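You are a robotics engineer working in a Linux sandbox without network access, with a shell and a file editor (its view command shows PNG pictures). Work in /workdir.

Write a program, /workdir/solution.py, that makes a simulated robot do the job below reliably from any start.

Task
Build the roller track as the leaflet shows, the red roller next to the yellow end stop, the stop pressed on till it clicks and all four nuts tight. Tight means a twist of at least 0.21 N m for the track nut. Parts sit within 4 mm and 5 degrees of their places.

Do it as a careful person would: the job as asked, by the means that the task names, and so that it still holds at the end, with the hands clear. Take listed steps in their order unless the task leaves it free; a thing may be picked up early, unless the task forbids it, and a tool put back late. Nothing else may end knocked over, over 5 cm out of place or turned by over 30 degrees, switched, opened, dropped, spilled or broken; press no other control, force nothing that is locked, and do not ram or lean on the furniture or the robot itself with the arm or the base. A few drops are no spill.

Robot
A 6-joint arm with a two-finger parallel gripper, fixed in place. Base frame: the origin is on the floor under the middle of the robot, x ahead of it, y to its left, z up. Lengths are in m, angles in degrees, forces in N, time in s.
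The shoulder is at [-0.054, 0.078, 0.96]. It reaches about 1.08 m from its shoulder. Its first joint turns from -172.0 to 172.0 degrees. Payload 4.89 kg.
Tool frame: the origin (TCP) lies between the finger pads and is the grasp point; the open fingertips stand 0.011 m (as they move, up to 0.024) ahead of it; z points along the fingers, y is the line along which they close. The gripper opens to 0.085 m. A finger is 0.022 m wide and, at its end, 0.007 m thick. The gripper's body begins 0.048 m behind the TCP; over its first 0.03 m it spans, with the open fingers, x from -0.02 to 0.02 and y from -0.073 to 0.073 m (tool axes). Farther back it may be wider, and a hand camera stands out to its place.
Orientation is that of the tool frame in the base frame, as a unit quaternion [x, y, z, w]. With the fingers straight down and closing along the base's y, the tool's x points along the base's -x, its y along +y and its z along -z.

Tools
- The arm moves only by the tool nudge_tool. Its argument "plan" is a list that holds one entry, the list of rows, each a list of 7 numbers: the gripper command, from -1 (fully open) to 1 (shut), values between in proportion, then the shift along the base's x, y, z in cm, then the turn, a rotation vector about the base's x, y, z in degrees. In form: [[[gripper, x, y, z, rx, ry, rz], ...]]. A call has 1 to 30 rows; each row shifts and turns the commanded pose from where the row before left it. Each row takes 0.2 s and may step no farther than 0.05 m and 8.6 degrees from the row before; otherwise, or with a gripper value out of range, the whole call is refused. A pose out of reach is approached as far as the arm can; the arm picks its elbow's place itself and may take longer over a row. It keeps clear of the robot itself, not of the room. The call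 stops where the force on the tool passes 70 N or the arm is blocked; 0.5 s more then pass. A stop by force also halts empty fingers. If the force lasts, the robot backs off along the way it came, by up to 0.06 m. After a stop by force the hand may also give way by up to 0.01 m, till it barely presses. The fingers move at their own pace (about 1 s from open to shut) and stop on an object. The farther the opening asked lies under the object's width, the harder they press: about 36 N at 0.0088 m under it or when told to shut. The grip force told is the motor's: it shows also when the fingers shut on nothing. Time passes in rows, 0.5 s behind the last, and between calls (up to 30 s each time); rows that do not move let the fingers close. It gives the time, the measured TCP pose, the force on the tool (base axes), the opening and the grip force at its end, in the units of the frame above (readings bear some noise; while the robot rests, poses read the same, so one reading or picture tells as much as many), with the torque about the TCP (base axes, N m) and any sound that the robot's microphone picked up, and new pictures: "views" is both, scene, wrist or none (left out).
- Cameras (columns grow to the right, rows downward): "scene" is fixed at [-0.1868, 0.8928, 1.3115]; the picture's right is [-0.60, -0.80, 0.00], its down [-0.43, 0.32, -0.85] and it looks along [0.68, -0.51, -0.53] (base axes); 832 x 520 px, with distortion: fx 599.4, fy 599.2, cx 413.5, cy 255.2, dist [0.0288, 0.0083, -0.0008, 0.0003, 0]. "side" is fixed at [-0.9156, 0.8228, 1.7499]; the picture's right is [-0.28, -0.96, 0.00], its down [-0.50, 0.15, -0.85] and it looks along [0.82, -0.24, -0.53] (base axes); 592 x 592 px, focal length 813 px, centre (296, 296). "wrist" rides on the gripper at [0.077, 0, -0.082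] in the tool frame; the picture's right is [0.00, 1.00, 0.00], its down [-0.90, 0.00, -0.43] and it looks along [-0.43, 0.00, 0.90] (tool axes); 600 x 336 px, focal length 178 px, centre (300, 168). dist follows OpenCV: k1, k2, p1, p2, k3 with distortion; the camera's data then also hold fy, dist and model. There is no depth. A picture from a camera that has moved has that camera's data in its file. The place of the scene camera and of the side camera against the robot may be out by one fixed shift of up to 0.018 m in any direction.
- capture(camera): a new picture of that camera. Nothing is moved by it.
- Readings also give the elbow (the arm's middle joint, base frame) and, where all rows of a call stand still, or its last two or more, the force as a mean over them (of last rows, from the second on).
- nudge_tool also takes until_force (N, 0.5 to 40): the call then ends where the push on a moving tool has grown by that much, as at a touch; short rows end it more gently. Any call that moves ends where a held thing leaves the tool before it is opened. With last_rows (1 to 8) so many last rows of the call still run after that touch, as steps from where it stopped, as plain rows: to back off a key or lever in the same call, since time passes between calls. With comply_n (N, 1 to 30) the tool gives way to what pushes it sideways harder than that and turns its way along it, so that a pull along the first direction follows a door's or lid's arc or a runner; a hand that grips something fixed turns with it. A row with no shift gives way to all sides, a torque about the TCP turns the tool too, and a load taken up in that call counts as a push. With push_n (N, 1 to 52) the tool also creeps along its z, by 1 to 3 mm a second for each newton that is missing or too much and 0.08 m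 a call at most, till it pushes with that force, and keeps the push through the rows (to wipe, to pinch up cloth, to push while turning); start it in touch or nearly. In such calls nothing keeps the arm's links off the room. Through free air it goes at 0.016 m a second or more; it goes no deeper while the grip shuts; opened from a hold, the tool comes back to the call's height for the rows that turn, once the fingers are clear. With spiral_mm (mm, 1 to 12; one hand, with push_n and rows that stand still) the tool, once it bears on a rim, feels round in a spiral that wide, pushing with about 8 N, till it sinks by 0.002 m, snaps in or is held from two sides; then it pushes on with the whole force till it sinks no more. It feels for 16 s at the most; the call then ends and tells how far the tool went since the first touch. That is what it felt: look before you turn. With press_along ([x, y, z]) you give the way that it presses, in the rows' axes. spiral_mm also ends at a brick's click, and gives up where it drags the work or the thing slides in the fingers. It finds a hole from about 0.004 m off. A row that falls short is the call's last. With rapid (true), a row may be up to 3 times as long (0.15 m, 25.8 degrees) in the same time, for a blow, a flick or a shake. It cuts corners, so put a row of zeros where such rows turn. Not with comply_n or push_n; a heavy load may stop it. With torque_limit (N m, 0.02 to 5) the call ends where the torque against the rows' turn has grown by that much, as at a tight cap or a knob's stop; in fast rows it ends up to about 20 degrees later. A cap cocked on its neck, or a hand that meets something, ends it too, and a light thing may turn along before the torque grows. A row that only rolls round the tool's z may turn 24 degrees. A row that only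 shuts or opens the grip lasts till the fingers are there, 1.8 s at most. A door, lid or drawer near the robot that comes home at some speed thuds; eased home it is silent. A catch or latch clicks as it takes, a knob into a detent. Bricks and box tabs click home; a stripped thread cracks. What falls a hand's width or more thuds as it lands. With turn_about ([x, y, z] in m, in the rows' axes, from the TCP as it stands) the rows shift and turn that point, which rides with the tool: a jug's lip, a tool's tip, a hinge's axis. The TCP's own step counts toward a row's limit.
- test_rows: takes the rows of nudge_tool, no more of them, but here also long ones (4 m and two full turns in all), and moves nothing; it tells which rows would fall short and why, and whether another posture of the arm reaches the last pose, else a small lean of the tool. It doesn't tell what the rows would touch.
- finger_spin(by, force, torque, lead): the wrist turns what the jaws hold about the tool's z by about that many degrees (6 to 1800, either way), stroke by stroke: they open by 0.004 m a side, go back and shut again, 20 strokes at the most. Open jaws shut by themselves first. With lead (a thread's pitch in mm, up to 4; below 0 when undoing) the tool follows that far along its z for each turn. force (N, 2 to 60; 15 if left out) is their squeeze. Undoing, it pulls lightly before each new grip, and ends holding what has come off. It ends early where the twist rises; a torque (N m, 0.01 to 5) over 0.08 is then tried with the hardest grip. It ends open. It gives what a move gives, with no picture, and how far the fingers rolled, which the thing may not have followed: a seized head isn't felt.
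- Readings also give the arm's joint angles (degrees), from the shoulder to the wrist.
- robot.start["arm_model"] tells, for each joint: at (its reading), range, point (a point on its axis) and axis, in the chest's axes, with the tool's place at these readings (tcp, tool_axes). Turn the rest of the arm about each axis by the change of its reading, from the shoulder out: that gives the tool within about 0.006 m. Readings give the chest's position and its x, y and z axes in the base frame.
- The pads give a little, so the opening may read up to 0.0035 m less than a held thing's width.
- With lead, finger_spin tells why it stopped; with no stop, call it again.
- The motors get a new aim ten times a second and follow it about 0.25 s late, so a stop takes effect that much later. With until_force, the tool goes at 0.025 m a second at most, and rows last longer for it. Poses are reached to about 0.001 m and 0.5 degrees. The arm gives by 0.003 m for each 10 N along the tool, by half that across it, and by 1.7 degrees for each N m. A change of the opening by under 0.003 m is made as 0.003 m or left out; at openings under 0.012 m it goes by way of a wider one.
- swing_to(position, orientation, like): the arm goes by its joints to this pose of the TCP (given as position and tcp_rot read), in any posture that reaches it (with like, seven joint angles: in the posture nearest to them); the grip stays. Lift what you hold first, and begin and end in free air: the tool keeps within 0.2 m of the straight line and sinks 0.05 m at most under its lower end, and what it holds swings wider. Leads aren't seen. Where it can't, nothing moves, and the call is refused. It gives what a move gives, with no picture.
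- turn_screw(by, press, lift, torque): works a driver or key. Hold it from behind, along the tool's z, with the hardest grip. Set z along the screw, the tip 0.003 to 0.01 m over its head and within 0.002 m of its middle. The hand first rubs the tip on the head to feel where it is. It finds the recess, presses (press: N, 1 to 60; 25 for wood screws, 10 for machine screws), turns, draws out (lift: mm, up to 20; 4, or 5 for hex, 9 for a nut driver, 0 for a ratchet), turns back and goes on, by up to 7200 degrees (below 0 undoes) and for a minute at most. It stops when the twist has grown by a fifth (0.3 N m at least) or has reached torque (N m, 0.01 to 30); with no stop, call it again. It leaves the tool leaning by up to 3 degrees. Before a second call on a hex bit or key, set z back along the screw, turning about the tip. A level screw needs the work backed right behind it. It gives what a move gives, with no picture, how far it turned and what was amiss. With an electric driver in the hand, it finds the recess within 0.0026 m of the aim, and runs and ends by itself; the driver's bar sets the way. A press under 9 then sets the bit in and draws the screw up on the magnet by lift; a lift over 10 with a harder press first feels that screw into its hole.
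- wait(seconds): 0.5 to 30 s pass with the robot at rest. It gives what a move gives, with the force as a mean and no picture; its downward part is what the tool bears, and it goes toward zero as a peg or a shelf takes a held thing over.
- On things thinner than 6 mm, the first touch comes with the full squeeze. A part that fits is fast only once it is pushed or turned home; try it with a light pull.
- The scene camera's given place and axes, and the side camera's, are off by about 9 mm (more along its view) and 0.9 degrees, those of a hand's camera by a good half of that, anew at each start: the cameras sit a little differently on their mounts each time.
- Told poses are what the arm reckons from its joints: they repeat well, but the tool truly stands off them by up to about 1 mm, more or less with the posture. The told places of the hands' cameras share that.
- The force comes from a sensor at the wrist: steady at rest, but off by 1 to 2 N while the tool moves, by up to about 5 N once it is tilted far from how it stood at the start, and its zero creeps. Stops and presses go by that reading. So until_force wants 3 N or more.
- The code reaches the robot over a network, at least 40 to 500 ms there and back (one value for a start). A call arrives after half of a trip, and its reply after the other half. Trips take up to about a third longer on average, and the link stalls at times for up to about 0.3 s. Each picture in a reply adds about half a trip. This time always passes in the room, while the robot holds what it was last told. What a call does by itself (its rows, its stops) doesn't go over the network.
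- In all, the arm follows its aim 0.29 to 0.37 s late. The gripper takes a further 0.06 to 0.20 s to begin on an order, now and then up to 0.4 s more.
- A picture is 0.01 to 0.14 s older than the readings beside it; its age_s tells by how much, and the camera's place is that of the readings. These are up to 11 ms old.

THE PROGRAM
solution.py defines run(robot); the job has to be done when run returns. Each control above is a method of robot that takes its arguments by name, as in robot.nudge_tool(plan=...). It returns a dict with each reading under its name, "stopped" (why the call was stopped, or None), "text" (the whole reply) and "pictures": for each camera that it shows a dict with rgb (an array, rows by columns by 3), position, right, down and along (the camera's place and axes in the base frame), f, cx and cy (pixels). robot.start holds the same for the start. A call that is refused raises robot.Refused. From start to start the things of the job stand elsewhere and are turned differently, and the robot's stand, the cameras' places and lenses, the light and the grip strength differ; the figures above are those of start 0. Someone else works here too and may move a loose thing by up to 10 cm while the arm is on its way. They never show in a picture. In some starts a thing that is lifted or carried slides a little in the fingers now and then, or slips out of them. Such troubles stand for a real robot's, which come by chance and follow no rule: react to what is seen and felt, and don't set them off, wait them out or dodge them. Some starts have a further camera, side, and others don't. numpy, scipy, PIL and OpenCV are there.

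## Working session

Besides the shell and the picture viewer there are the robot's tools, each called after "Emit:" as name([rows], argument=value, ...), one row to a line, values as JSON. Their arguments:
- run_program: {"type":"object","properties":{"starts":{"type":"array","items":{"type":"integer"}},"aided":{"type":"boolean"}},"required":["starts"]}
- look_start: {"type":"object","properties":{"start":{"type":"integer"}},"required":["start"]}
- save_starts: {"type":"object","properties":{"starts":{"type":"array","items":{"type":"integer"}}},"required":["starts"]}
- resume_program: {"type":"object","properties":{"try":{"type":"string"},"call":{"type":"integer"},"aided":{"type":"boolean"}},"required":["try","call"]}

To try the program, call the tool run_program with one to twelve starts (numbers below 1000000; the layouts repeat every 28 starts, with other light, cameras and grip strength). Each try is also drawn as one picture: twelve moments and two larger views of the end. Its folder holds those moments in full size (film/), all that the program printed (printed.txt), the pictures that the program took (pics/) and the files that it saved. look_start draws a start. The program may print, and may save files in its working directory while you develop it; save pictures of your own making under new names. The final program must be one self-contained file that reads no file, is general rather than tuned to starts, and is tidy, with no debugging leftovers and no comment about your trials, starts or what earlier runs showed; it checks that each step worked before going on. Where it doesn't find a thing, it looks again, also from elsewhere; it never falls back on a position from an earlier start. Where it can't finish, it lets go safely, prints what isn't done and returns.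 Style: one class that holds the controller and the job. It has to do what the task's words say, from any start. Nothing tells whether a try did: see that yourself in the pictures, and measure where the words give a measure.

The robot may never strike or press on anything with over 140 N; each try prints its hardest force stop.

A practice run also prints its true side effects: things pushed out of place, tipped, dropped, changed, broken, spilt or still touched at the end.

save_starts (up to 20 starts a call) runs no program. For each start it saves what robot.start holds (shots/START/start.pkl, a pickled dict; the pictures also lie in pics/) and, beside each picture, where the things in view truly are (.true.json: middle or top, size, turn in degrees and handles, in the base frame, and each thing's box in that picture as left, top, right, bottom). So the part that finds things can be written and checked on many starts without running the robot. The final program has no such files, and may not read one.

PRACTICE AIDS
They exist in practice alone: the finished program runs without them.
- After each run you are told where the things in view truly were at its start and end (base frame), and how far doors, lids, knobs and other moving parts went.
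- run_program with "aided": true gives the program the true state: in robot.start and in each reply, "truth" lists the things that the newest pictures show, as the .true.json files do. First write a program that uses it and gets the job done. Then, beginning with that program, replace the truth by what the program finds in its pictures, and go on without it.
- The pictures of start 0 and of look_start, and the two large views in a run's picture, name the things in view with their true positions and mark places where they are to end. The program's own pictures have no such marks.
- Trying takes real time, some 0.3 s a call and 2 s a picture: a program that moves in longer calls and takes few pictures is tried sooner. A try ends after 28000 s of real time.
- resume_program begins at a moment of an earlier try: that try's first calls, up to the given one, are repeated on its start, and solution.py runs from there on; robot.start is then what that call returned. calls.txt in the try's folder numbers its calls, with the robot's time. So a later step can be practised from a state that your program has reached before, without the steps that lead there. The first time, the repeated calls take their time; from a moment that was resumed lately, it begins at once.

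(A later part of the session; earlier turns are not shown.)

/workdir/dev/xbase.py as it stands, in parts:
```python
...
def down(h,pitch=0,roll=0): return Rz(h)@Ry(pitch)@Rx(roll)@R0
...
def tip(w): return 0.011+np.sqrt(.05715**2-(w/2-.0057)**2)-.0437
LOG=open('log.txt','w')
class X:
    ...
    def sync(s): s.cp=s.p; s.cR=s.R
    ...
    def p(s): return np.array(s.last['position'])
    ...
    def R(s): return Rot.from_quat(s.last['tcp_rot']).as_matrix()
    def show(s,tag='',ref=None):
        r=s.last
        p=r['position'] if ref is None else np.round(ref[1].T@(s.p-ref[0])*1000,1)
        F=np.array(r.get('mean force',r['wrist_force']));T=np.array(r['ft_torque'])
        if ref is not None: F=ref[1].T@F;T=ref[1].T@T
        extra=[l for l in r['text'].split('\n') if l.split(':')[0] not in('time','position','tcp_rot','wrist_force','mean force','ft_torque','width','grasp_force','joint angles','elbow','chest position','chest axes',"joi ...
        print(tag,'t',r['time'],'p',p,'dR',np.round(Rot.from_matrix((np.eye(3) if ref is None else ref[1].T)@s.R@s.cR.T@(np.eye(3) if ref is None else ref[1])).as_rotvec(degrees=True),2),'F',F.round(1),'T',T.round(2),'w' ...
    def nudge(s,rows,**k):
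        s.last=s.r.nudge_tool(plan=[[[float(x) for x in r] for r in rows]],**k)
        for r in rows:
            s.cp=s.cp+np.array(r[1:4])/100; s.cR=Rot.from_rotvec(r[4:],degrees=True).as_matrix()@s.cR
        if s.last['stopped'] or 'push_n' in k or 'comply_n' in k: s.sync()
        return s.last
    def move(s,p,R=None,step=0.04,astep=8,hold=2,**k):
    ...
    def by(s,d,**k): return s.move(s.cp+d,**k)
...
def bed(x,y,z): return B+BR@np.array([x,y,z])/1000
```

```bash
cd /workdir && cat src/c_arm.py && cat dev/tail.py dev/tail_survey.py dev/lib.py
```

```text
class RollerTrack:
    """The arm's controller and the job."""

    def __init__(self, robot):
        self.robot = robot
        self.read(robot.start)
        self.aim = self.tool
        self.opening = 85.0
        self.mount, self.gain = np.eye(4), np.ones(3)
        self.bed = None
        self.built = [("bed", np.eye(4))]
        self.loose = []
        self.held = None
        self.links = self.measure_links(robot.start)

    # ---- The arm ----

    @staticmethod
    def measure_links(start):
        model = start["arm_model"]
        points = 1000 * (np.array(model["point"]) + start["chest position"])
        tcp = 1000 * (np.array(model["tcp"]) + start["chest position"])
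        axis, fingers = np.array(model["axis"][1]), np.array(model["axis"][6])
        flat = points - np.outer(points @ axis, axis)
        tool = (tcp - points[5]) @ fingers
        wrist = tcp - tool * fingers
        return SimpleNamespace(
            shoulder=np.r_[points[0, :2], points[1, 2]], tool=tool,
            arm=norm(flat[3] - flat[1]) + norm(flat[4] - flat[3]),
            aside=(wrist - points[0]) @ axis, wrist=norm(wrist - wrist @ axis * axis - flat[4]))

    def posture(self, place):
        """For a tool pose: how much farther the arm could stretch, its first and its last joint."""
        links, back, fingers = self.links, place[:3, 0], place[:3, 2]
        wrist = place[:3, 3] - links.tool * fingers - links.shoulder
        first = bearing(wrist) - np.degrees(np.arcsin(links.aside / max(norm(wrist[:2]), 200)))
        aside = toward(first + 90)
        out = np.cross(fingers, aside) / norm(np.cross(fingers, aside))
        spare = links.arm - norm(wrist - links.aside * aside - links.wrist * out)
        return spare, first, bearing((-back @ out, np.cross(back, out) @ fingers))

    def reaches(self, place, spare=6):
        stretch, _, last = self.posture(place)
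        return stretch > spare and abs(last) < 168

    def outward(self, point):
        return bearing(point - self.links.shoulder)

    def within_reach(self, place):
        """The pose, drawn toward the robot as far as is needed to reach it."""
        while self.posture(place)[0] < 6:
            place = shifted(place, -4 * toward(self.outward(place[:3, 3])))
        return place

    def read(self, reply):
        self.reply = reply
        self.tool = pose(np.multiply(reply["position"], 1000))
        self.tool[:3, :3] = Rotation.from_quat(reply["tcp_rot"]).as_matrix()
        self.width = 1000 * reply["width"]
        self.force = np.array(reply.get("mean force", reply["wrist_force"]))

    def send(self, path, rest=0, **options):
        """One call through a list of poses. Tells whether all of it ran."""
        rows, last = [], self.aim
        for place in [*path, *[path[-1]] * rest]:
            row = [1 - self.opening / 42.5, *(place - last)[:3, 3] / 10, *turn_between(last, place)]
            rows.append([round(float(value), 5) for value in row])
            last = place
        self.read(self.robot.nudge_tool(plan=[rows], **options))
        self.aim = last
        return not self.reply["stopped"] and "out of reach" not in self.reply["text"]

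    def line_to(self, goal, step):
        """Poses on the straight way to the goal, turning the way that the last joint allows."""
        start = self.aim
        (_, first, last), (_, new_first, new_last) = self.posture(start), self.posture(goal)
        swing = wrap(new_first - first) - (new_last - last)
        swing += wrap(bearing(goal[:3, 1]) - bearing(start[:3, 1]) - swing)
        lean = turn_between(start, pose(yaw=-swing) @ goal)
        way = (goal - start)[:3, 3]
        count = int(max(norm(way) / step, np.hypot(swing, norm(lean)) / 8)) + 1
        path = []
        for share in np.arange(1, count + 1) / count:
            place = pose(yaw=share * swing) @ twist(np.r_[0, 0, 0, share * lean]) @ start
            place[:3, 3] = start[:3, 3] + share * way
            path.append(place)
        return path

    def move(self, goal, rest=0, **options):
        """Move through free air."""
        for _ in range(2):
            path = self.line_to(goal, 28 if self.held else 42)
            while len(path) > 27 and self.send(path[:27]):
                path = path[27:]
            if len(path) <= 27 and self.send(path, rest, **options):
                return
            self.aim = self.tool
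            if self.reply["stopped"]:
                break
        raise RuntimeError("the arm did not get where it was sent")

    def feel(self, goal, force=4, step=5, **options):
        """Move slowly and straight until something pushes back. Tells whether something did."""
        start, path = self.aim, self.line_to(goal, step)
        for first in range(0, len(path), 28):
            if not self.send(path[first:first + 28], until_force=force, **options):
                way = (goal - start)[:3, 3]
                share = np.clip((self.tool - start)[:3, 3] @ way / (way @ way + 1e-9), 0, 1)
                self.aim = twist(np.r_[0, 0, 0, share * turn_between(start, goal)]) @ start
                self.aim[:3, 3] = start[:3, 3] + share * way
                return True
        return False

    def grip(self, opening, **options):
        self.opening = float(np.clip(opening, 0, 85))
        self.send([self.aim], 1, **options)

    def rise(self, height):
        """Go straight up till the TCP is at least that high over the table."""
        lift = self.bed[2, 3] + height - self.aim[2, 3]
        if lift > 1:
            self.move(self.within_reach(shifted(self.aim, lift * Z)))

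    # ---- Looking ----

    def view(self):
        """The hand camera's picture of the last call."""
        return make_view(self.reply["pictures"]["wrist"], self.mount, self.gain,
                         self.tool, self.width)

    def look(self, goal=None):
        self.move(self.aim if goal is None else goal, 3, views="wrist")
        return self.view()

    def viewpoint(self, point, heading, pitch, distance):
        """A tool pose from which the hand camera has a point in its clear field."""
        place = hand((0, 0, 0), heading, pitch)
        sight = (-0.2 * X + 0.98 * Z) * distance + (77, 0, -82)
        return self.within_reach(shifted(place, point - apply(place, sight)))

    def front(self):
        """The bed's frame, turned so that its y points away from the robot."""
        away = self.bed[:3, 1] @ (self.bed[:3, 3] - self.links.shoulder) > 0
        return self.bed @ pose(yaw=0 if away else 180)

    def find_bed(self):
        """Find the bed roughly, in the first pictures or else by looking round."""
        heights = np.arange(-400, -39, 20) + self.links.shoulder[2]
        finds = [seek_bed(make_view(picture, np.eye(4), 1, self.tool if name == "wrist" else None),
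                          heights) for name, picture in self.robot.start["pictures"].items()]
        guesses = [place for place, fit in sorted(finds, key=lambda find: -find[1].quality)
                   if fit.quality > 0.55]
        self.move(self.within_reach(shifted(self.aim, max(0, 1080 - self.aim[2, 3]) * Z)))
        goals = [self.viewpoint(place[:3, 3], self.outward(place[:3, 3]), -10, 420)
                 for place in guesses]
        ahead = self.outward(self.aim[:3, 3])
        goals += [hand(self.links.shoulder + 550 * toward(angle) + 150 * Z, angle, -20)
                  for angle in np.clip(ahead + np.array([0, -30, -60, -90, 0, 30, 60]), -130, 130)]
        for goal in goals:
            place, fit = seek_bed(self.look(goal), heights)
            if fit.quality > 0.6:
                self.bed = levelled(place, place[2, 3])
                return
        raise RuntimeError("the bed was not found")

    def calibrate(self):
        """Look at the bed from several sides to learn its pose and the camera's own."""
        for _ in range(3):
            shots = []
            for turn, pitch, distance in ((0, -10, 330), (0, -35, 300), (80, -20, 260), (80, 15, 250),
                                          (0, 0, 240), (-80, 15, 250), (-80, -20, 260)):
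                heading = bearing(self.front()[:3, 1]) + turn
                view = self.look(self.viewpoint(self.bed[:3, 3], heading, pitch, distance))
                place, fit = seek_bed(view, self.bed[2, 3] + np.array([-20, 0, 20]))
                if fit.quality > 0.6:
                    self.bed = levelled(place, place[2, 3])
                    if not shots:
                        self.balance(view)
                    shots.append((view, fit))
            if len(shots) >= 5:
                mount, bed, miss = solve_mount(shots, self.bed)
                if miss < 0.45:
                    self.mount, self.bed = mount, bed
                    return
        raise RuntimeError("the bed was not seen well enough to measure it")

    def balance(self, view):
        """Set the camera's colour gains by the bed's grey."""
        grid = np.mgrid[-120:121:10, -70:71:10, 8:9].reshape(3, -1).T
        where = cells(view, project(view, apply(self.bed, grid[abs(grid[:, 1]) > 30])))
        self.gain = self.gain * BED_RGB / np.median(view.rgb[where][~view.hidden[where]], axis=0)

    def overviews(self):
        """Pictures of the table's left, middle and right."""
        self.rise(150)
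        front = self.front()
        return [self.look(self.viewpoint(apply(front, (x, -90, 0)), bearing(front[:3, 1]), -5, 400))
                for x in (-330, 0, 330)]


import pickle, time, traceback
np.set_printoptions(suppress=True, linewidth=220)
LOG = open("log.txt", "w")
def log(*a): print(*a, file=LOG, flush=True)
def show(T): return np.r_[T[:3, 3], Rotation.from_matrix(T[:3, :3]).as_euler("ZYX", degrees=True)].round(2)
class Spy:
    def __init__(s, robot): s.r = robot; s.start = robot.start; s.Refused = robot.Refused; s.n = 0; s.last = robot.start
    def __getattr__(s, name):
        def call(**k):
            s.n += 1; s.last = getattr(s.r, name)(**k); return s.last
        return call
_solve_mount = solve_mount
def solve_mount(shots, bed):
    out = _solve_mount(shots, bed)
    log("mount", show(out[0]), "bed", show(out[1]), "miss", round(out[2], 3), [round(float(f.quality), 2) for v, f in shots])
    return out
def run(robot):
    spy=Spy(robot);j=RollerTrack(spy);log(j.links)
    j.find_bed();log('found',spy.n,show(j.bed))
    j.calibrate();log(j.gain, spy.last['joint angles'],j.posture(j.tool))
    j.overviews()
    pickle.dump(dict(mount=j.mount,gain=j.gain,bed=j.bed,front=j.front()),open('cal.pkl','wb'))
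import sys,json,glob,time,pickle
exec(open('/workdir/src/a_model.py').read()+open('/workdir/src/b_vision.py').read())
CAM=np.eye(4);CAM[:3,:3]=np.transpose([[0,1,0],[-.9031,0,-.4295],[-.4295,0,.9031]]);CAM[:3,3]=77,0,-81.5
def loadpic(f):
    j=json.load(open(f[:-4]+'.json')); j['rgb']=cv2.imread(f)[:,:,::-1].copy(); return j
def loadview(f,mount=np.eye(4),gain=1,opening=85):
    p=loadpic(f) if isinstance(f,str) else f
    v=make_view(p,mount,gain)
    return make_view(p,mount,gain,v.told@inv(CAM),opening) if p['rgb'].shape[0]==336 else v
def draw(v,groups,sc=1.5,others=()):
    im=v.rgb.clip(0,255).astype(np.uint8);im[v.hidden]=(im[v.hidden]*.7+[40,0,40]).astype(np.uint8)
    im=cv2.resize(im,None,fx=sc,fy=sc,interpolation=cv2.INTER_CUBIC)
    for parts,txt in groups:
        e=outline(v,parts,others)
        for p,s in zip(e.pixels,e.sharp): cv2.circle(im,tuple(((p+.5)*sc-.5).round().astype(int).tolist()),1,(0,255,0) if s else (255,0,0),-1)
        c=project(v,parts[0][1][:3,3]).clip(0,2000)*sc;cv2.putText(im,txt,tuple(c.astype(int).tolist()),0,.5,(0,255,255),1)
    return im
def tile(ims,out,cols=2):
    ims=list(ims);h=max(i.shape[0] for i in ims);w=max(i.shape[1] for i in ims)
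    ims=[np.pad(i,((0,h-i.shape[0]),(0,w-i.shape[1]),(0,0))) for i in ims]
    while len(ims)%cols: ims.append(0*ims[0])
    cv2.imwrite(out,np.vstack([np.hstack(ims[i:i+cols]) for i in range(0,len(ims),cols)])[:,:,::-1])
def show(T): return np.r_[T[:3,3],Rotation.from_matrix(T[:3,:3]).as_euler('ZYX',degrees=True)].round(2)
np.set_printoptions(suppress=True,linewidth=200)
```

```bash
cd /workdir && cat dev/xbase.py | head -80; cat dev/lay.py; cat dev/t5.py; cat dev/t3.py; cat dev/sheet.py; ls runs/011_start11 runs/007_start0 | head -40; cat runs/011_start*/log.txt
```

```text
import numpy as np, pickle, time
from scipy.spatial.transform import Rotation as Rot
def Rz(a): return Rot.from_euler('z',a,degrees=True).as_matrix()
def Ry(a): return Rot.from_euler('y',a,degrees=True).as_matrix()
def Rx(a): return Rot.from_euler('x',a,degrees=True).as_matrix()
R0=np.diag([-1.,1,-1])
def down(h,pitch=0,roll=0): return Rz(h)@Ry(pitch)@Rx(roll)@R0
def u(a): return np.array([np.cos(np.radians(a)),np.sin(np.radians(a)),0])
Z=np.array([0,0,1.])
def tip(w): return 0.011+np.sqrt(.05715**2-(w/2-.0057)**2)-.0437
LOG=open('log.txt','w')
class X:
    def __init__(s,robot,g=-1):
        s.r=robot; s.last=robot.start; s.g=g; s.sync()
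    def sync(s): s.cp=s.p; s.cR=s.R
    @property
    def p(s): return np.array(s.last['position'])
    @property
    def R(s): return Rot.from_quat(s.last['tcp_rot']).as_matrix()
    def show(s,tag='',ref=None):
        r=s.last
        p=r['position'] if ref is None else np.round(ref[1].T@(s.p-ref[0])*1000,1)
        F=np.array(r.get('mean force',r['wrist_force']));T=np.array(r['ft_torque'])
        if ref is not None: F=ref[1].T@F;T=ref[1].T@T
        extra=[l for l in r['text'].split('\n') if l.split(':')[0] not in('time','position','tcp_rot','wrist_force','mean force','ft_torque','width','grasp_force','joint angles','elbow','chest position','chest axes',"joints allow a turn about the tool's z of")]
        print(tag,'t',r['time'],'p',p,'dR',np.round(Rot.from_matrix((np.eye(3) if ref is None else ref[1].T)@s.R@s.cR.T@(np.eye(3) if ref is None else ref[1])).as_rotvec(degrees=True),2),'F',F.round(1),'T',T.round(2),'w',r['width'],r['grasp_force'],'STOP' if r['stopped'] else '',[e[:150] for e in extra if not e.startswith('stopped in row')],file=LOG,flush=True)
    def nudge(s,rows,**k):
        s.last=s.r.nudge_tool(plan=[[[float(x) for x in r] for r in rows]],**k)
        for r in rows:
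            s.cp=s.cp+np.array(r[1:4])/100; s.cR=Rot.from_rotvec(r[4:],degrees=True).as_matrix()@s.cR
        if s.last['stopped'] or 'push_n' in k or 'comply_n' in k: s.sync()
        return s.last
    def move(s,p,R=None,step=0.04,astep=8,hold=2,**k):
        p=np.array(p,float); R=s.cR if R is None else R
        while True:
            d=p-s.cp; w=Rot.from_matrix(R@s.cR.T).as_rotvec(degrees=True)
            n=int(max(1,np.ceil(np.linalg.norm(d)/step),np.ceil(np.linalg.norm(w)/astep)))
            row=[s.g,*(d/n*100),*(w/n)]
            if n+hold<=30:
                return s.nudge([row]*n+[[s.g,0,0,0,0,0,0]]*hold,**k)
            s.nudge([row]*min(n,30),**{a:b for a,b in k.items() if a!='views'})
            if s.last['stopped']: return s.last
    def by(s,d,**k): return s.move(s.cp+d,**k)
    def grip(s,w,n=2,**k):
        s.g=float(np.clip(1-2*w/0.085,-1,1)); return s.nudge([[s.g,0,0,0,0,0,0]]*n,**k)
    def cam_at(s,target,dist,h,tilt=0,**k):
        R=down(h,25.5-tilt)
        al=R@np.array([-0.43,0,0.9028]); c=np.array(target)-al*dist
        s.move(c-R@np.array([0.077,0,-0.082]),R,views='wrist',**k); s.show('cam')
    def truth(s,name): return [t for t in s.r.start['truth'] if t['name']==name]
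BY=-43.70;BR=Rz(BY);B=np.array([.6502,.4543,.7396]);ref=(B,BR)
def bed(x,y,z): return B+BR@np.array([x,y,z])/1000
import sys,json,glob; sys.path.insert(0,'/workdir/dev')
from mont import load
import numpy as np,cv2
def truth(i):
    out=[]
    for f in glob.glob(f'/workdir/shots/{i}/pics/*.true.json'):
        for t in json.load(open(f))['things']:
            if not any(t['name']==o['name'] and t['centre']==o['centre'] for o in out): out.append(t)
    return out
def u(a): return np.array([np.cos(np.radians(a)),np.sin(np.radians(a)),0])
def foot(t):
    c=np.array(t['centre']);n=t['name'];y=t['yaw']
    if 'nut' in n: return np.array([c+.014*u(a) for a in range(0,360,30)])
    a,b={'track bed':(.155,.1),'side rail':(.15,.01),'keeper bar':(.15,.01),'end stop':(.031,.042)}.get(n,(.014,.094))
    return np.array([c+s*a*u(y)+r*b*u(y+90) for s,r in((1,1),(-1,1),(-1,-1),(1,-1))])
def dense(P): return np.vstack([np.linspace(P[i],P[(i+1)%len(P)],100) for i in range(len(P))])[:,:2]
if __name__=='__main__':
  ims=[]
  for i in range(28):
    T=truth(i);b=[t for t in T if t['name']=='track bed'][0];c=np.array(b['centre']);c[2]=.74
    n=u(b['yaw']+90);n*=np.sign(n@c);e=np.array([n[1],-n[0],0])
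    s=load(i);p=s['pictures']['side']
    A,B=np.meshgrid(np.arange(-.7,.7,.0025),np.arange(.42,-.36,-.0025));P=c+A[...,None]*e+B[...,None]*n
    q=P-p['position'];z=q@p['along'];im=cv2.remap(p['rgb'],(q@p['right']/z*p['f']+p['cx']).astype('f4'),(q@p['down']/z*p['f']+p['cy']).astype('f4'),1)
    for t in T:
        F=foot(t)-c;cv2.polylines(im,[np.c_[(F@e+.7)/.0025,(.42-F@n)/.0025].round().astype(int)],True,(0,255,0))
    cv2.putText(im,str(i),(10,30),0,1,(255,255,0),2);ims.append(im)
    g={}
    for a in range(len(T)):
        for k in range(a):
            d=np.linalg.norm(dense(foot(T[a]))[:,None]-dense(foot(T[k]))[None],axis=2).min()
            key='-'.join(sorted([T[a]['name'].split()[1],T[k]['name'].split()[1]]));g[key]=min(g.get(key,9),d)
    print(i,len(T),{k:int(v*1000) for k,v in sorted(g.items()) if v<.06 and k not in('bar-bar','roller-roller')})
  for k in range(0,28,15):
    x=ims[k:k+15];x+=[0*x[0]]*(15-len(x))
    cv2.imwrite(f'/workdir/v/lay{k}.png',np.vstack([np.hstack(x[j:j+3]) for j in range(0,15,3)])[:,:,::-1])
sys=__import__('sys');sys.path.insert(0,'/workdir/dev')
from lib import *
m0=twist(np.array([-.45,1.4,2.95,-.1,-.12,-.48]))
ims=[]
rng=np.random.default_rng(1)
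for n,k,w,rel in [(6,'rail',20,(0,0,3)),(24,'rail',20,(0,0,3)),(36,'roller',28,(0,0,8)),(82,'roller',28,(0,0,8)),(109,'red roller',28,(0,0,8)),(120,'bar',20,(55,0,2.5)),(135,'bar',20,(55,0,2.5)),(146,'nut',28,(0,0,3)),(148,'nut',28,(0,0,3))]:
    v=loadview(f'runs/007_start0/pics/{n:03d}_wrist.png',m0,1,w)
    tipf=v.tool@DOWN@pose((0,0,-fingertip(w)))
    for t in range(4):
        d=np.zeros(6) if t==0 else rng.uniform(-1,1,6)*[8,0,6,0,6,0]
        T=tipf@twist(d)@pose(rel);t0=time.time()
        f=register(v,[(k,T)],tipf,(12,.6,10,.4,10,.4));T=f.motion@T
        print(n,k,round(f.quality,2),show(inv(tipf)@T),round(time.time()-t0,2))
    im=draw(v,[([(k,T)],'')],2.5)[:,550:950];ims.append(im)
tile(ims,'v/a.png',5)
sys=__import__('sys');sys.path.insert(0,'/workdir/dev')
from lib import *
from lay import truth
NAME={'rail':'side rail','bar':'keeper bar','roller':'track roller','red roller':'brake roller','nut':'track nut','stop':'end stop'}
ims=[]
for d in sys.argv[1:]:
    c=pickle.load(open(d+'/cal.pkl','rb'));T=truth(int(d.split('start')[1].strip('/'))%28);fs=sorted(glob.glob(d+'/pics/*wrist.png'))[-3:]
    vs=[loadview(f,c['mount'],c['gain']) for f in fs];groups=[[],[],[]];t0=time.time();print(d)
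    for k in NAME:
        al=[]
        for v,g,x in zip(vs,groups,(-330,0,330)):
            r=detect(v,k,c['front']@pose((x,-40,0)),(400,330));al+=r
            g+=[([(k,p)],f'{k[:3]}{q:.2f}') for q,p in r if q>.3]
        out=[]
        for q,p in distinct(k,al):
            e=min([np.array(t['centre'])*1000-p[:3,3] for t in T if t['name']==NAME[k]],key=norm)
            if q>.3: out.append(f'{q:.2f}:'+(f'{norm(e[:2]):.1f}/{e[2]:.1f}' if norm(e)<15 else 'XX'))
        print('  ',k,*out)
    print(time.time()-t0)
    ims+=[draw(v,g,1) for v,g in zip(vs,groups)]
tile(ims,'v/a.png',3)
import sys,cv2,numpy as np,glob,os
def sheet(files,out,cols=2,sc=1.5):
    ims=[]
    for f in files:
        im=cv2.imread(f); im=cv2.resize(im,(int(600*sc),int(336*sc)),interpolation=cv2.INTER_CUBIC)
        cv2.putText(im,os.path.basename(f)[:10],(5,22),0,0.7,(0,255,255),2); ims.append(im)
    while len(ims)%cols: ims.append(np.zeros_like(ims[0]))
    cv2.imwrite(out,np.vstack([np.hstack(ims[i:i+cols]) for i in range(0,len(ims),cols)]))
if __name__=='__main__':
    fs=sorted(glob.glob(sys.argv[1]+'/pics/*wrist.png')); a,b=int(sys.argv[2]),int(sys.argv[3])
    sheet(fs[a:b],sys.argv[4] if len(sys.argv)>4 else '/workdir/v/a.png',int(sys.argv[5]) if len(sys.argv)>5 else 2,float(sys.argv[6]) if len(sys.argv)>6 else 1.5)
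runs/007_start0:
calls.txt
film
film.png
log.txt
pics
printed.txt
solution.py

runs/011_start11:
cal.pkl
calls.txt
film
film.png
log.txt
pics
printed.txt
solution.py
namespace(shoulder=array([ 60.1,  -0.1, 960.1]), tool=np.float64(242.0657000000001), arm=np.float64(816.9337186326011), aside=np.float64(134.03307626896498), wrist=np.float64(100.03377338438658))
found 2 [ 901.89 -152.19  732.36  -93.16    0.      0.  ]
mount [ 3.26  1.72 -6.73 -0.19 -0.   -0.15] bed [ 901.1  -149.68  739.32  -92.98    0.      0.  ] miss 0.229 [0.97, 0.78, 0.97, 0.99, 0.98, 0.96, 0.99]
[1.33333333 1.28089888 1.23076923] [-11.4, 52.1, 0.0, 53.2, 111.8, 109.0, 70.8] (np.float64(86.66608110385062), np.float64(-11.422332695806364), np.float64(70.88428055993563))
namespace(shoulder=array([ 60. ,   0. , 960.1]), tool=np.float64(242.01135000000014), arm=np.float64(816.98143441925), aside=np.float64(134.03148484606652), wrist=np.float64(100.04069275203257))
found 2 [630.39 590.29 728.5  137.92   0.     0.  ]
mount [ -4.18  -1.64 -14.1    0.04  -0.51  -0.3 ] bed [630.66 579.62 740.   137.55   0.     0.  ] miss 0.367 [0.96, 0.79, 0.96, 0.93, 0.96, 0.96, 0.98]
[1.32544379 1.36526946 1.55151515] [44.0, 48.7, 0.0, 59.8, 113.5, 109.4, 75.2] (np.float64(108.92408025881741), np.float64(44.017707960706005), np.float64(75.08215399089954))
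namespace(shoulder=array([ 60. ,   0. , 959.9]), tool=np.float64(242.04994), arm=np.float64(817.0182940002283), aside=np.float64(133.9879061038294), wrist=np.float64(100.04097175923373))
found 2 [ 928.64 -214.74  744.04   91.8     0.      0.  ]
mount [ 1.32 -5.35  0.84 -0.15 -0.34  0.1 ] bed [ 923.88 -214.87  740.1    91.59    0.      0.  ] miss 0.252 [0.96, 0.8, 0.97, 0.98, 0.97, 0.97, 0.99]
[1.6969697  1.67647059 1.77777778] [-16.3, 56.3, 0.0, 44.3, 110.4, 107.3, 60.6] (np.float64(60.27038083515106), np.float64(-16.25503164982934), np.float64(60.56571843927315))
```

View /workdir/start0/pics/000_scene.png

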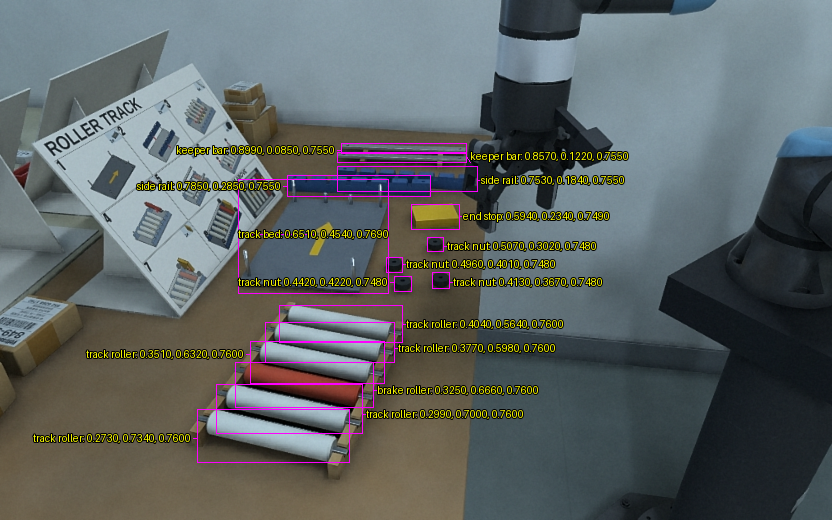

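View /workdir/v/lay0.png

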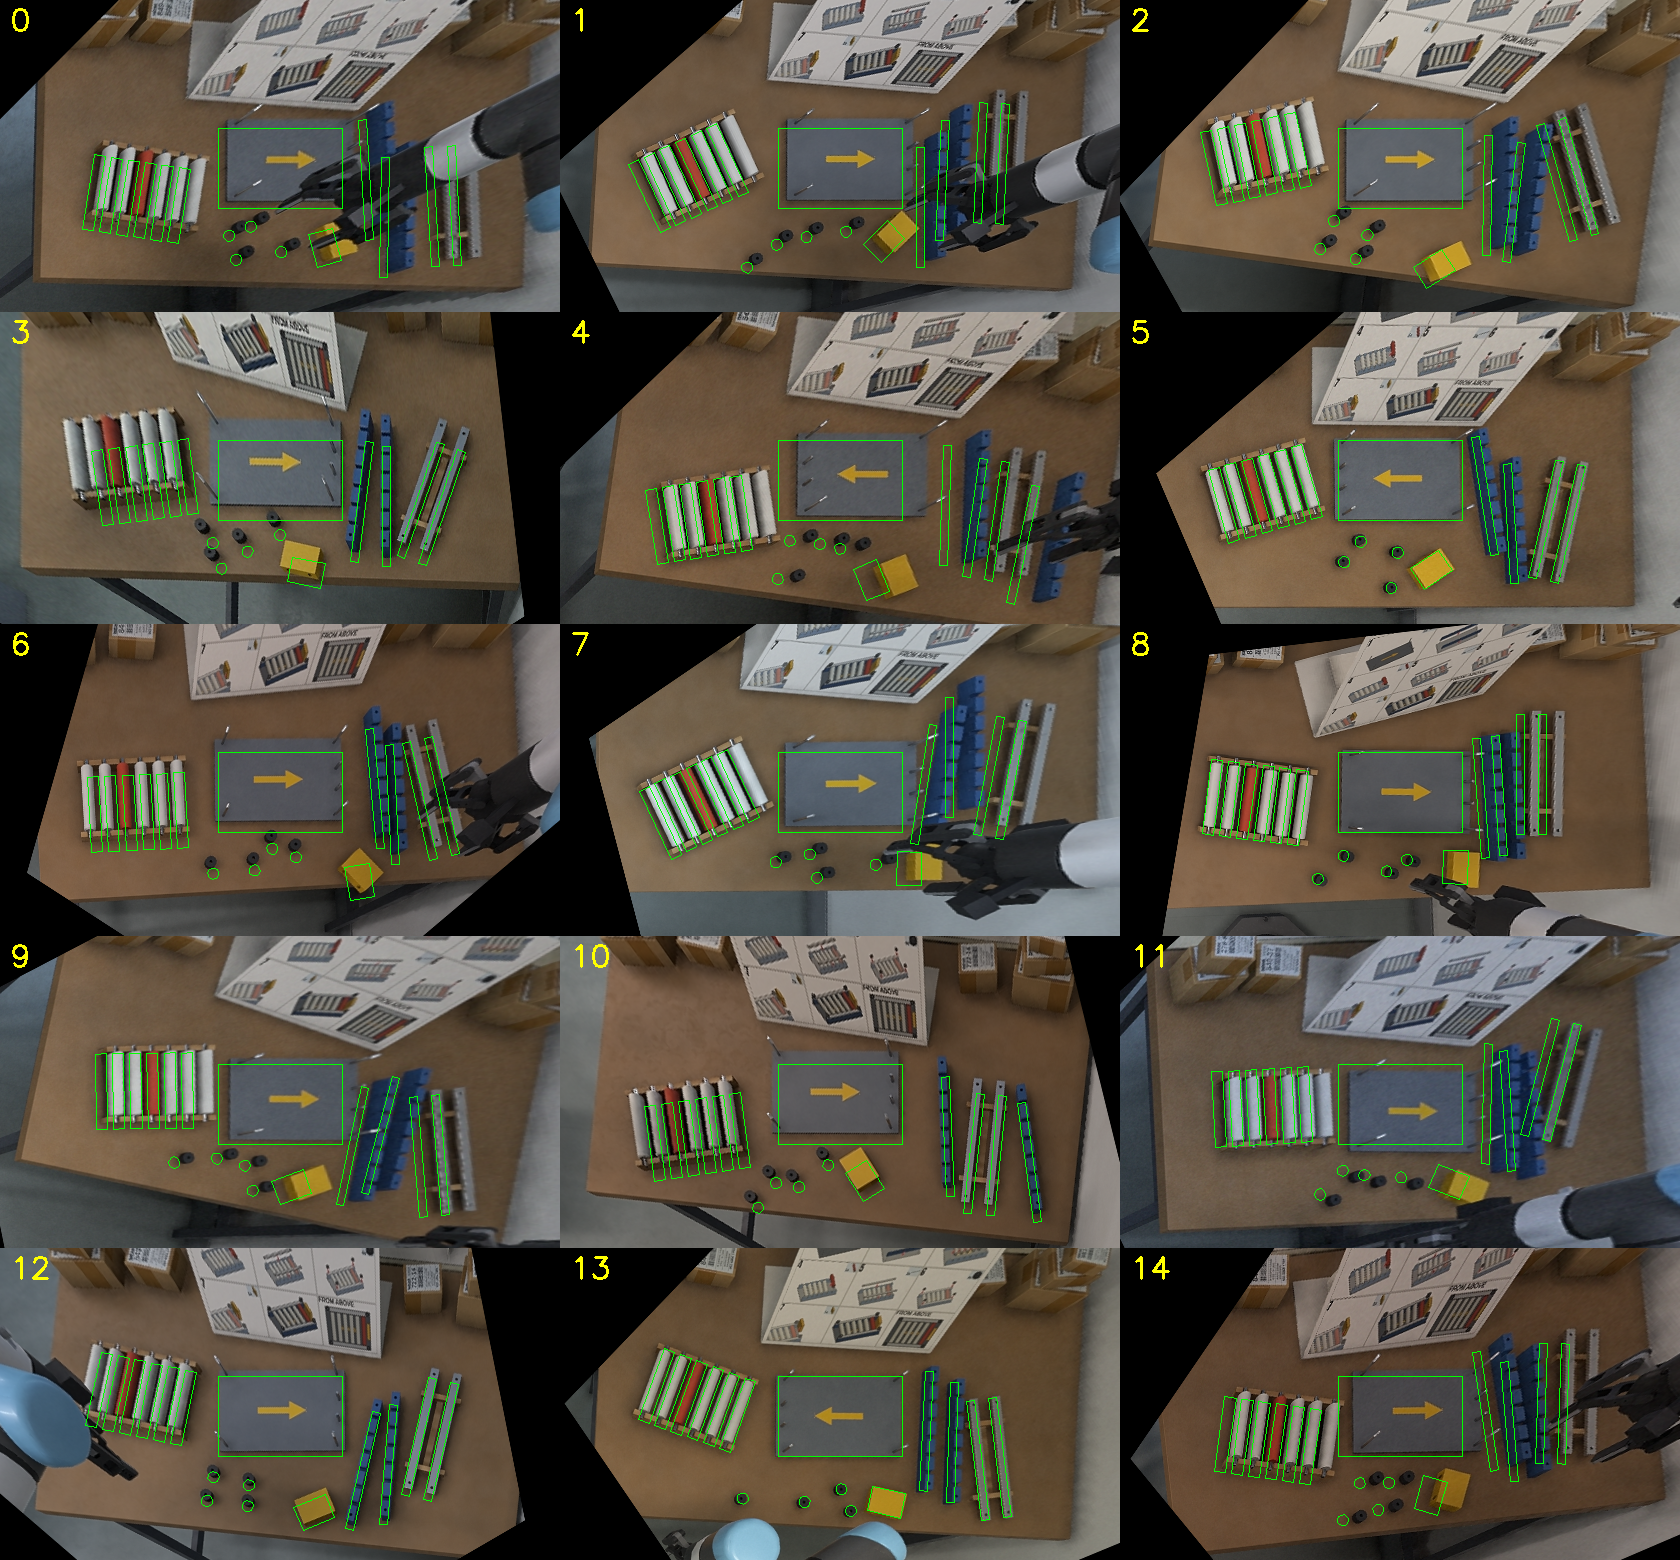

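```bash
cd /workdir && for r in 007_start0 008_start0 009_start0; do echo "== $r"; sed -n '/^BY=/,$p' runs/$r/solution.py | cut -c1-220; done
```

```text
== 007_start0
BY=-43.70;BR=Rz(BY);B=np.array([.6502,.4543,.7396]);ref=(B,BR)
def bed(x,y,z): return B+BR@np.array([x,y,z])/1000
def run(robot):
    x=X(robot)
    def pick(c,h,w,zt,wo):
        c=np.array([c[0],c[1],.7396])
        x.move([*x.cp[:2],max(x.cp[2],.89)],hold=0)
        x.g=1-2*wo/.085
        x.move(c+Z*.15,down(h))
        x.move(c+Z*(zt+tip(w)),down(h),step=.02);x.show('down')
        x.grip(0);x.show('grip')
        x.by(Z*.1,views='wrist');x.show('lift')
    def place(px,py,h,zhover,zend,wo,f=8):
        x.move(bed(px,py,zhover+30),down(h));x.move(bed(px,py,zhover),down(h),views='wrist');x.show('hover',ref)
        x.move(bed(px,py,zend),down(h),step=.003,until_force=f);x.show('in',ref)
        x.last=robot.wait(seconds=1);x.show('   w',ref)
        x.grip(wo);x.show('open',ref)
        x.by(Z*.07,step=.02,views='wrist');x.show('up',ref)
    t=tip(.02)*1000
    for c,h,y in [((.7847,.2856),49.5,-88),((.7527,.1838),45.2,88)]:
        pick(c,h,.02,.012,.032); place(0,y,BY,58+12+t+3,8+12+t-3,.032)
    t=tip(.028)*1000
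    for i,k in enumerate([3,2,1,-1,-2,0]):
        c=np.array([.3246,.6662,0])+u(-52.6)*.043*k
        pick(c,37.4,.028,.012,.035); place(-107.5+43*i,0,BY+90,38+4-8+t+12,32-8+t-4,.035,4)
    t=tip(.02)*1000
    for c,y in [((.8562,.1217),-88),((.8986,.0851),88)]:
        c=np.array([*c,0])-u(49.19)*.055
        pick(c,49.19,.02,.0125,.032); place(-55,y,BY,58+.5+t+3,38+.5+t-3,.028,6)
    t=tip(.028)*1000
    pick((.442,.4225),45,.028,.005,.04)
    x.move(bed(-136,-88,58+5+t+30),down(45));x.move(bed(-136,-88,58+5+t+3),down(45),views='wrist');x.show('hover',ref)
    x.by(-Z*.012,step=.001,until_force=4,views='wrist');x.show('on',ref)
    x.last=robot.wait(seconds=1);x.show('   w',ref)
    x.last=robot.finger_spin(by=720,lead=1,torque=0.3);x.show('spin',ref);print(x.last['text'],file=LOG);x.sync()
    robot.capture(camera='wrist')
== 008_start0
BY=-43.70;BR=Rz(BY);B=np.array([.6502,.4543,.7396]);ref=(B,BR)
def bed(x,y,z): return B+BR@np.array([x,y,z])/1000
def run(robot):
    x=X(robot,g=1-2*.0413/.085)
    x.last=robot.finger_spin(by=1800,lead=1,torque=0.3);x.show('spin',ref);x.sync()
    x.last=robot.finger_spin(by=360,lead=1,torque=0.3);x.show('spin',ref);x.sync()
    x.grip(0,views='wrist');x.show('g',ref)
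    x.last=robot.wait(seconds=1);x.show('   w',ref)
    x.nudge([[1,0,0,0,0,0,-1]]*20,torque_limit=0.3);x.show('twist',ref)
    x.last=robot.wait(seconds=1);x.show('   w',ref)
    x.grip(.04);x.show('g',ref)
    x.by(Z*.08,views='wrist')
    c=np.array([.593,.2343,.7396]);Hd=u(151.87)
    # closing axis along H, heading along W
    h=61.87;W=u(h)
    R=down(h,45)
    print(R,file=LOG)
    x.g=1-2*.08/.085
    x.move([*x.cp[:2],.92]);x.move(c+Z*.18,down(h))
    tp=c+W*0.012+Z*0.0105
    P=tp-R[:,2]*tip(.062)
    x.move(P-R[:,2]*.06,R,views='both');x.show('pre')
    x.move(P,R,step=.004,until_force=5,views='both');x.show('at')
    x.grip(0,views='wrist');x.show('grip')
    x.by(Z*.1,views='wrist');x.show('lift')
    rel=R.T@(c+Z*.009-P)
    R2=down(45,-45);spot=np.array([.50,.36,.7396])
    P2=spot+Z*.042-R2@rel
    x.move(P2+Z*.1,R2,views='both');x.show('turned')
    x.move(P2+Z*.01,R2,step=.02,views='both')
    x.move(P2-Z*.004,R2,step=.002,until_force=4,views='both');x.show('stood')
    x.grip(.08);x.by(-R2[:,2]*.06,views='both');x.show('back')
== 009_start0
BY=-43.70;BR=Rz(BY);B=np.array([.6502,.4543,.7396]);ref=(B,BR)
def bed(x,y,z): return B+BR@np.array([x,y,z])/1000
def run(robot):
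    x=X(robot,g=1-2*.0413/.085)
    x.nudge([[x.g,0,0,0,0,0,20.5]]*10+[[x.g,0,0,0,0,0,0]]);print(x.last['joint angles'],file=LOG)
    x.move(bed(-136,-88,75),down(90));print(x.last['joint angles'],file=LOG)
    x.grip(0);x.show('g',ref)
    for i in range(22):
        x.nudge([[1,0,0,0,0,0,-2]]*3+[[1,0,0,0,0,0,0]]*2);x.show('twist %d'%(6*i+6),ref)
        if x.last['ft_torque'][2]>0.9:break
    x.grip(.04);x.show('g',ref)
    x.by(Z*.08,views='wrist')
    c=np.array([.593,.2343,.7396]);H=u(151.87)
    S=np.c_[Z,np.cross(H,Z),H]
    def pick(h,pitch,tp,w,wo):
        x.g=1-2*wo/.085
        R=down(h,pitch);P=tp-R[:,2]*tip(w)
        x.move([*x.cp[:2],.90]);x.move([*P[:2],.90],down(h));
        x.move(P-R[:,2]*.06,R,views='both');x.show('pre')
        x.move(P,R,step=.004,until_force=5,views='both');x.show('at')
        x.grip(0,views='wrist');x.show('grip')
        rel=x.R.T@(c-x.p),x.R.T@S
        x.by(Z*.06,views='wrist');x.show('lift')
        return rel
    def put(rel,h,pitch,spot,wo,f=4,depth=.004):
        R2=down(h,pitch);P2=spot-R2@rel[0]
        x.move(P2+Z*.06,down(h));x.move(P2+Z*.06,R2,views='both');x.show('turned')
        x.move(P2+Z*.01,R2,step=.02,views='both')
        x.move(P2-Z*depth,R2,step=.002,until_force=f,views='both');x.show('stood')
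        out=x.p+x.R@rel[0],x.R@rel[1];print(out,file=LOG)
        x.grip(wo);x.by(-R2[:,2]*.06,views='both');x.show('back')
        return out
    h=-118.13
    rel=pick(h,45,c+u(h)*.012+Z*.0105,.062,.08)
    c,S=put(rel,0,-45,np.array([.56,.27,.7396+.042]),.08)
    H=S[:,2];h=np.degrees(np.arctan2(H[1],H[0]))
    rel=pick(h,45,c+Z*.02+H*.005,.018,.04)
    c,S=put(rel,0,-45,np.array([.56,.27,.7396+.031]),.04)
    rel=pick(45,0,c*0+c+Z*.012,.018,.04) if 0 else pick(0,0,c+Z*.012,.018,.04)
    R2=down(BY+90);P2=bed(141,0,8+31)-R2@rel[0]
    x.by(Z*.04)
    x.move(P2+Z*.08,R2,views='both');x.move(P2+Z*.025,R2,views='both');x.show('hover',ref)
    x.move(P2-Z*.003,R2,step=.002,until_force=5,views='both');x.show('in',ref)
    for i in range(10):
        x.by(-Z*.0015,step=.002);x.show('press',ref)
        if x.last['wrist_force'][2]>50:break
    x.grip(.028);x.by(Z*.06,views='both')
```

```bash
cd /workdir && tail -32 runs/007_start0/log.txt | cut -c1-170; tail -12 runs/007_start0/calls.txt | cut -c1-150
cat > dev/x12.py <<'EOF'
def run(robot):
    x=X(robot,g=1)
    x.by(Z*.01,views='wrist');x.show('up',ref)
    p0,R0_=x.p,x.R
    for name,row in (('x',[1,.02,0,0,0,0,0]),('z',[1,0,0,.02,0,0,0]),('yaw',[1,0,0,0,0,0,.1]),('rx',[1,0,0,0,.1,0,0])):
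        for i in range(12):
            x.nudge([row,[1,0,0,0,0,0,0],[1,0,0,0,0,0,0]])
            print(name,i,((x.p-p0)*1000).round(1),Rot.from_matrix(x.R@R0_.T).as_rotvec(degrees=True).round(2),x.last['joint angles'],file=LOG)
        x.nudge([[1]+[-12*v for v in row[1:]],[1,0,0,0,0,0,0]])
    t=tip(.028)*1000
    for off in [(0,0),(1,0),(0,1.5),(-2,0),(2.5,2.5),(-4,0)]:
        x.move(bed(-136+off[0],-88+off[1],58+5+t+3),down(45));x.show('hover %s'%(off,),ref)
        x.move(bed(-136+off[0],-88+off[1],58+5+t-11),down(45),step=.002,until_force=4);x.show('  on',ref)
        if (x.p[2]-B[2])*1000>58+5+t-5:
            x.last=robot.nudge_tool(plan=[[[1,0,0,0,0,0,0]]*3],push_n=6,spiral_mm=5);x.sync();x.show('  spiral',ref)
            x.nudge([[1,0,0,0,0,0,0]]*3);x.show('  after',ref)
        x.by(Z*.015,step=.005);x.show('  up',ref)
EOF
cat dev/xbase.py dev/x12.py > solution.py
```

```text
   w t 201.6 p [-55.4 -88.2  69.8] dR [-0.  0.  0.] F [0.4 0.2 1. ] T [-0.02 -0.09 -0.01] w 0.0201 35.8  []
open t 203.2 p [-55.4 -88.2  69.8] dR [-0.  0.  0.] F [0.1 0.1 0.6] T [ 0.05  0.01 -0.01] w 0.0281 0.0  []
up t 205.1 p [-55.9 -88.1 139.9] dR [-0.  0.  0.] F [ 0.2 -0.3  0.2] T [0.04 0.03 0.  ] w 0.0284 0.0  []
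down t 212.2 p [0.862, 0.0441, 0.7764] dR [-0.1  -0.05 -0.16] F [ 0.2 -0.   0.1] T [ 0.02 -0.01  0.  ] w 0.032 0.1  []
grip t 213.8 p [0.862, 0.0441, 0.7765] dR [-0.1  -0.05 -0.16] F [ 0.2 -0.1  0.5] T [ 0.04 -0.03 -0.02] w 0.0201 36.1  []
lift t 215.5 p [0.8622, 0.0441, 0.8764] dR [-0.2   0.16 -0.16] F [-0.1 -0.2 -0.6] T [ 0.06  0.02 -0.01] w 0.0201 36.1  []
hover t 221.2 p [-56.7  88.   85.8] dR [0.11 0.04 0.01] F [ 0.2  0.5 -0.8] T [ 0.01  0.05 -0.01] w 0.0201 35.9  []
in t 222.7 p [-56.7  88.1  82.9] dR [ 0.  0. -0.] F [0.4 0.8 1.2] T [-0.04  0.1  -0.05] w 0.0201 35.7 STOP []
   w t 224.2 p [-56.8  88.1  82.9] dR [ 0.  0. -0.] F [0.3 0.5 0.7] T [-0.03  0.04 -0.03] w 0.0201 35.8  []
open t 225.6 p [-56.7  88.1  82.9] dR [ 0.  0. -0.] F [0.2 0.4 0.6] T [ 0.02  0.06 -0.02] w 0.0281 0.1  []
up t 227.5 p [-56.6  87.9 152.7] dR [ 0.  0. -0.] F [ 0.1 -0.1 -0.1] T [-0.01 -0.02  0.  ] w 0.0281 0.1  []
down t 234.7 p [0.4426, 0.4223, 0.7689] dR [-0.11 -0.04 -0.33] F [ 0.3 -0.1  0.4] T [ 0.04  0.01 -0.02] w 0.0399 0.0  []
grip t 236.2 p [0.4426, 0.4223, 0.769] dR [-0.11 -0.04 -0.33] F [ 0.3 -0.2  0.8] T [ 0.03  0.01 -0.01] w 0.0277 35.5  []
lift t 237.9 p [0.4426, 0.4223, 0.869] dR [-0.11 -0.04 -0.33] F [-0.4 -0.6  0.5] T [ 0.07 -0.01 -0.02] w 0.0277 35.9  []
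hover t 241.1 p [-135.7  -88.    90.4] dR [-0.05 -0.1  -0.33] F [0.5 0.1 0.1] T [0.   0.04 0.  ] w 0.0277 36.5  []
on t 244.5 p [-135.5  -88.    79.6] dR [-0.  0. -0.] F [0.4 0.1 0.6] T [0.02 0.07 0.  ] w 0.0277 35.6 STOP []
   w t 246.1 p [-135.3  -88.    79.6] dR [-0.  0. -0.] F [0.3 0.2 0.7] T [-0.05  0.08  0.  ] w 0.0277 35.8  []
spin t 299.1 p [-135.2  -87.7   78.4] dR [ 0.34 -0.65  0.26] F [ 0.1 -0.1  0.4] T [0.06 0.02 0.01] w 0.0413 0.1  ['fingers rolled: 720.0', 'strokes: 6']
time: 299.1
position: [0.4919, 0.4843, 0.818]
tcp_rot: [-0.382, 0.924, -0.005, 0.005]
wrist_force: [-0.2, -0.3, 0.2]
mean force: [-0.03, -0.13, 0.42]
ft_torque: [0.06, -0.03, 0.01]
width: 0.0413
grasp_force: 0.1
joint angles: [36.6, 33.6, 0.0, 96.8, 130.9, 90.6, -8.3]
elbow: [0.2448, 0.146, 1.3141]
chest position: [0.0003, -0.0001, 0.9599]
chest axes: [[1.0, 0.0, 0.0], [0.0, 1.0, 0.0], [0.0, 0.0, 1.0]]
fingers rolled: 720.0
strokes: 6
110 227.5 s nudge_tool
111 228.5 s nudge_tool
112 232.1 s nudge_tool
113 234.7 s nudge_tool
114 236.2 s nudge_tool
115 237.9 s nudge_tool
116 239.8 s nudge_tool
117 241.1 s nudge_tool
118 244.5 s nudge_tool
119 246.1 s wait
120 299.1 s finger_spin
121 299.1 s capture
```

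Emit:
resume_program(try="runs/007_start0", call=117)

```text
start 0: the program ran to its end; ended at 367 s after 75 calls; force stops 0; side effects: track nut0 is still touched; picture: runs/012_start0/film.png
truly, at the start (base frame, m): track bed middle [0.651, 0.454, 0.769], turned -44.0 degrees; side rail middle [0.785, 0.285, 0.755], turned 49.0 degrees; keeper bar middle [0.857, 0.122, 0.755], turned 49.0 degrees; side rail middle [0.753, 0.184, 0.755], turned 45.0 degrees; keeper bar middle [0.899, 0.085, 0.755], turned 49.0 degrees; track roller middle [0.351, 0.632, 0.76], turned -53.0 degrees; track roller middle [0.377, 0.598, 0.76], turned -53.0 degrees; track roller middle [0.404, 0.564, 0.76], turned -53.0 degrees; track roller middle [0.273, 0.734, 0.76], turned -53.0 degrees; track roller middle [0.299, 0.7, 0.76], turned -53.0 degrees; brake roller middle [0.325, 0.666, 0.76], turned -53.0 degrees; track nut middle [0.442, 0.422, 0.748], turned -175.0 degrees; track nut middle [0.413, 0.367, 0.748], turned 21.0 degrees; track nut middle [0.507, 0.302, 0.748], turned -45.0 degrees; track nut middle [0.496, 0.401, 0.748], turned -24.0 degrees; end stop middle [0.594, 0.234, 0.749], turned 152.0 degrees
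truly, at the end (base frame, m): track bed middle [0.651, 0.452, 0.775], turned -43.0 degrees; side rail middle [0.59, 0.387, 0.771], turned -43.0 degrees; keeper bar middle [0.591, 0.387, 0.789], turned -43.0 degrees; side rail middle [0.71, 0.517, 0.766], turned -43.0 degrees; keeper bar middle [0.709, 0.518, 0.804], turned -43.0 degrees; track roller middle [0.634, 0.467, 0.778], turned -44.0 degrees; track roller middle [0.604, 0.498, 0.779], turned -43.0 degrees; track roller middle [0.572, 0.526, 0.78], turned -43.0 degrees; track roller middle [0.698, 0.408, 0.776], turned -44.0 degrees; track roller middle [0.666, 0.438, 0.777], turned -43.0 degrees; brake roller middle [0.729, 0.38, 0.775], turned -43.0 degrees; track nut middle [0.492, 0.479, 0.81], turned 176.0 degrees; track nut middle [0.413, 0.367, 0.748], turned 21.0 degrees; track nut middle [0.507, 0.302, 0.748], turned -45.0 degrees; track nut middle [0.496, 0.401, 0.748], turned -24.0 degrees; end stop middle [0.594, 0.234, 0.749], turned 152.0 degrees
```

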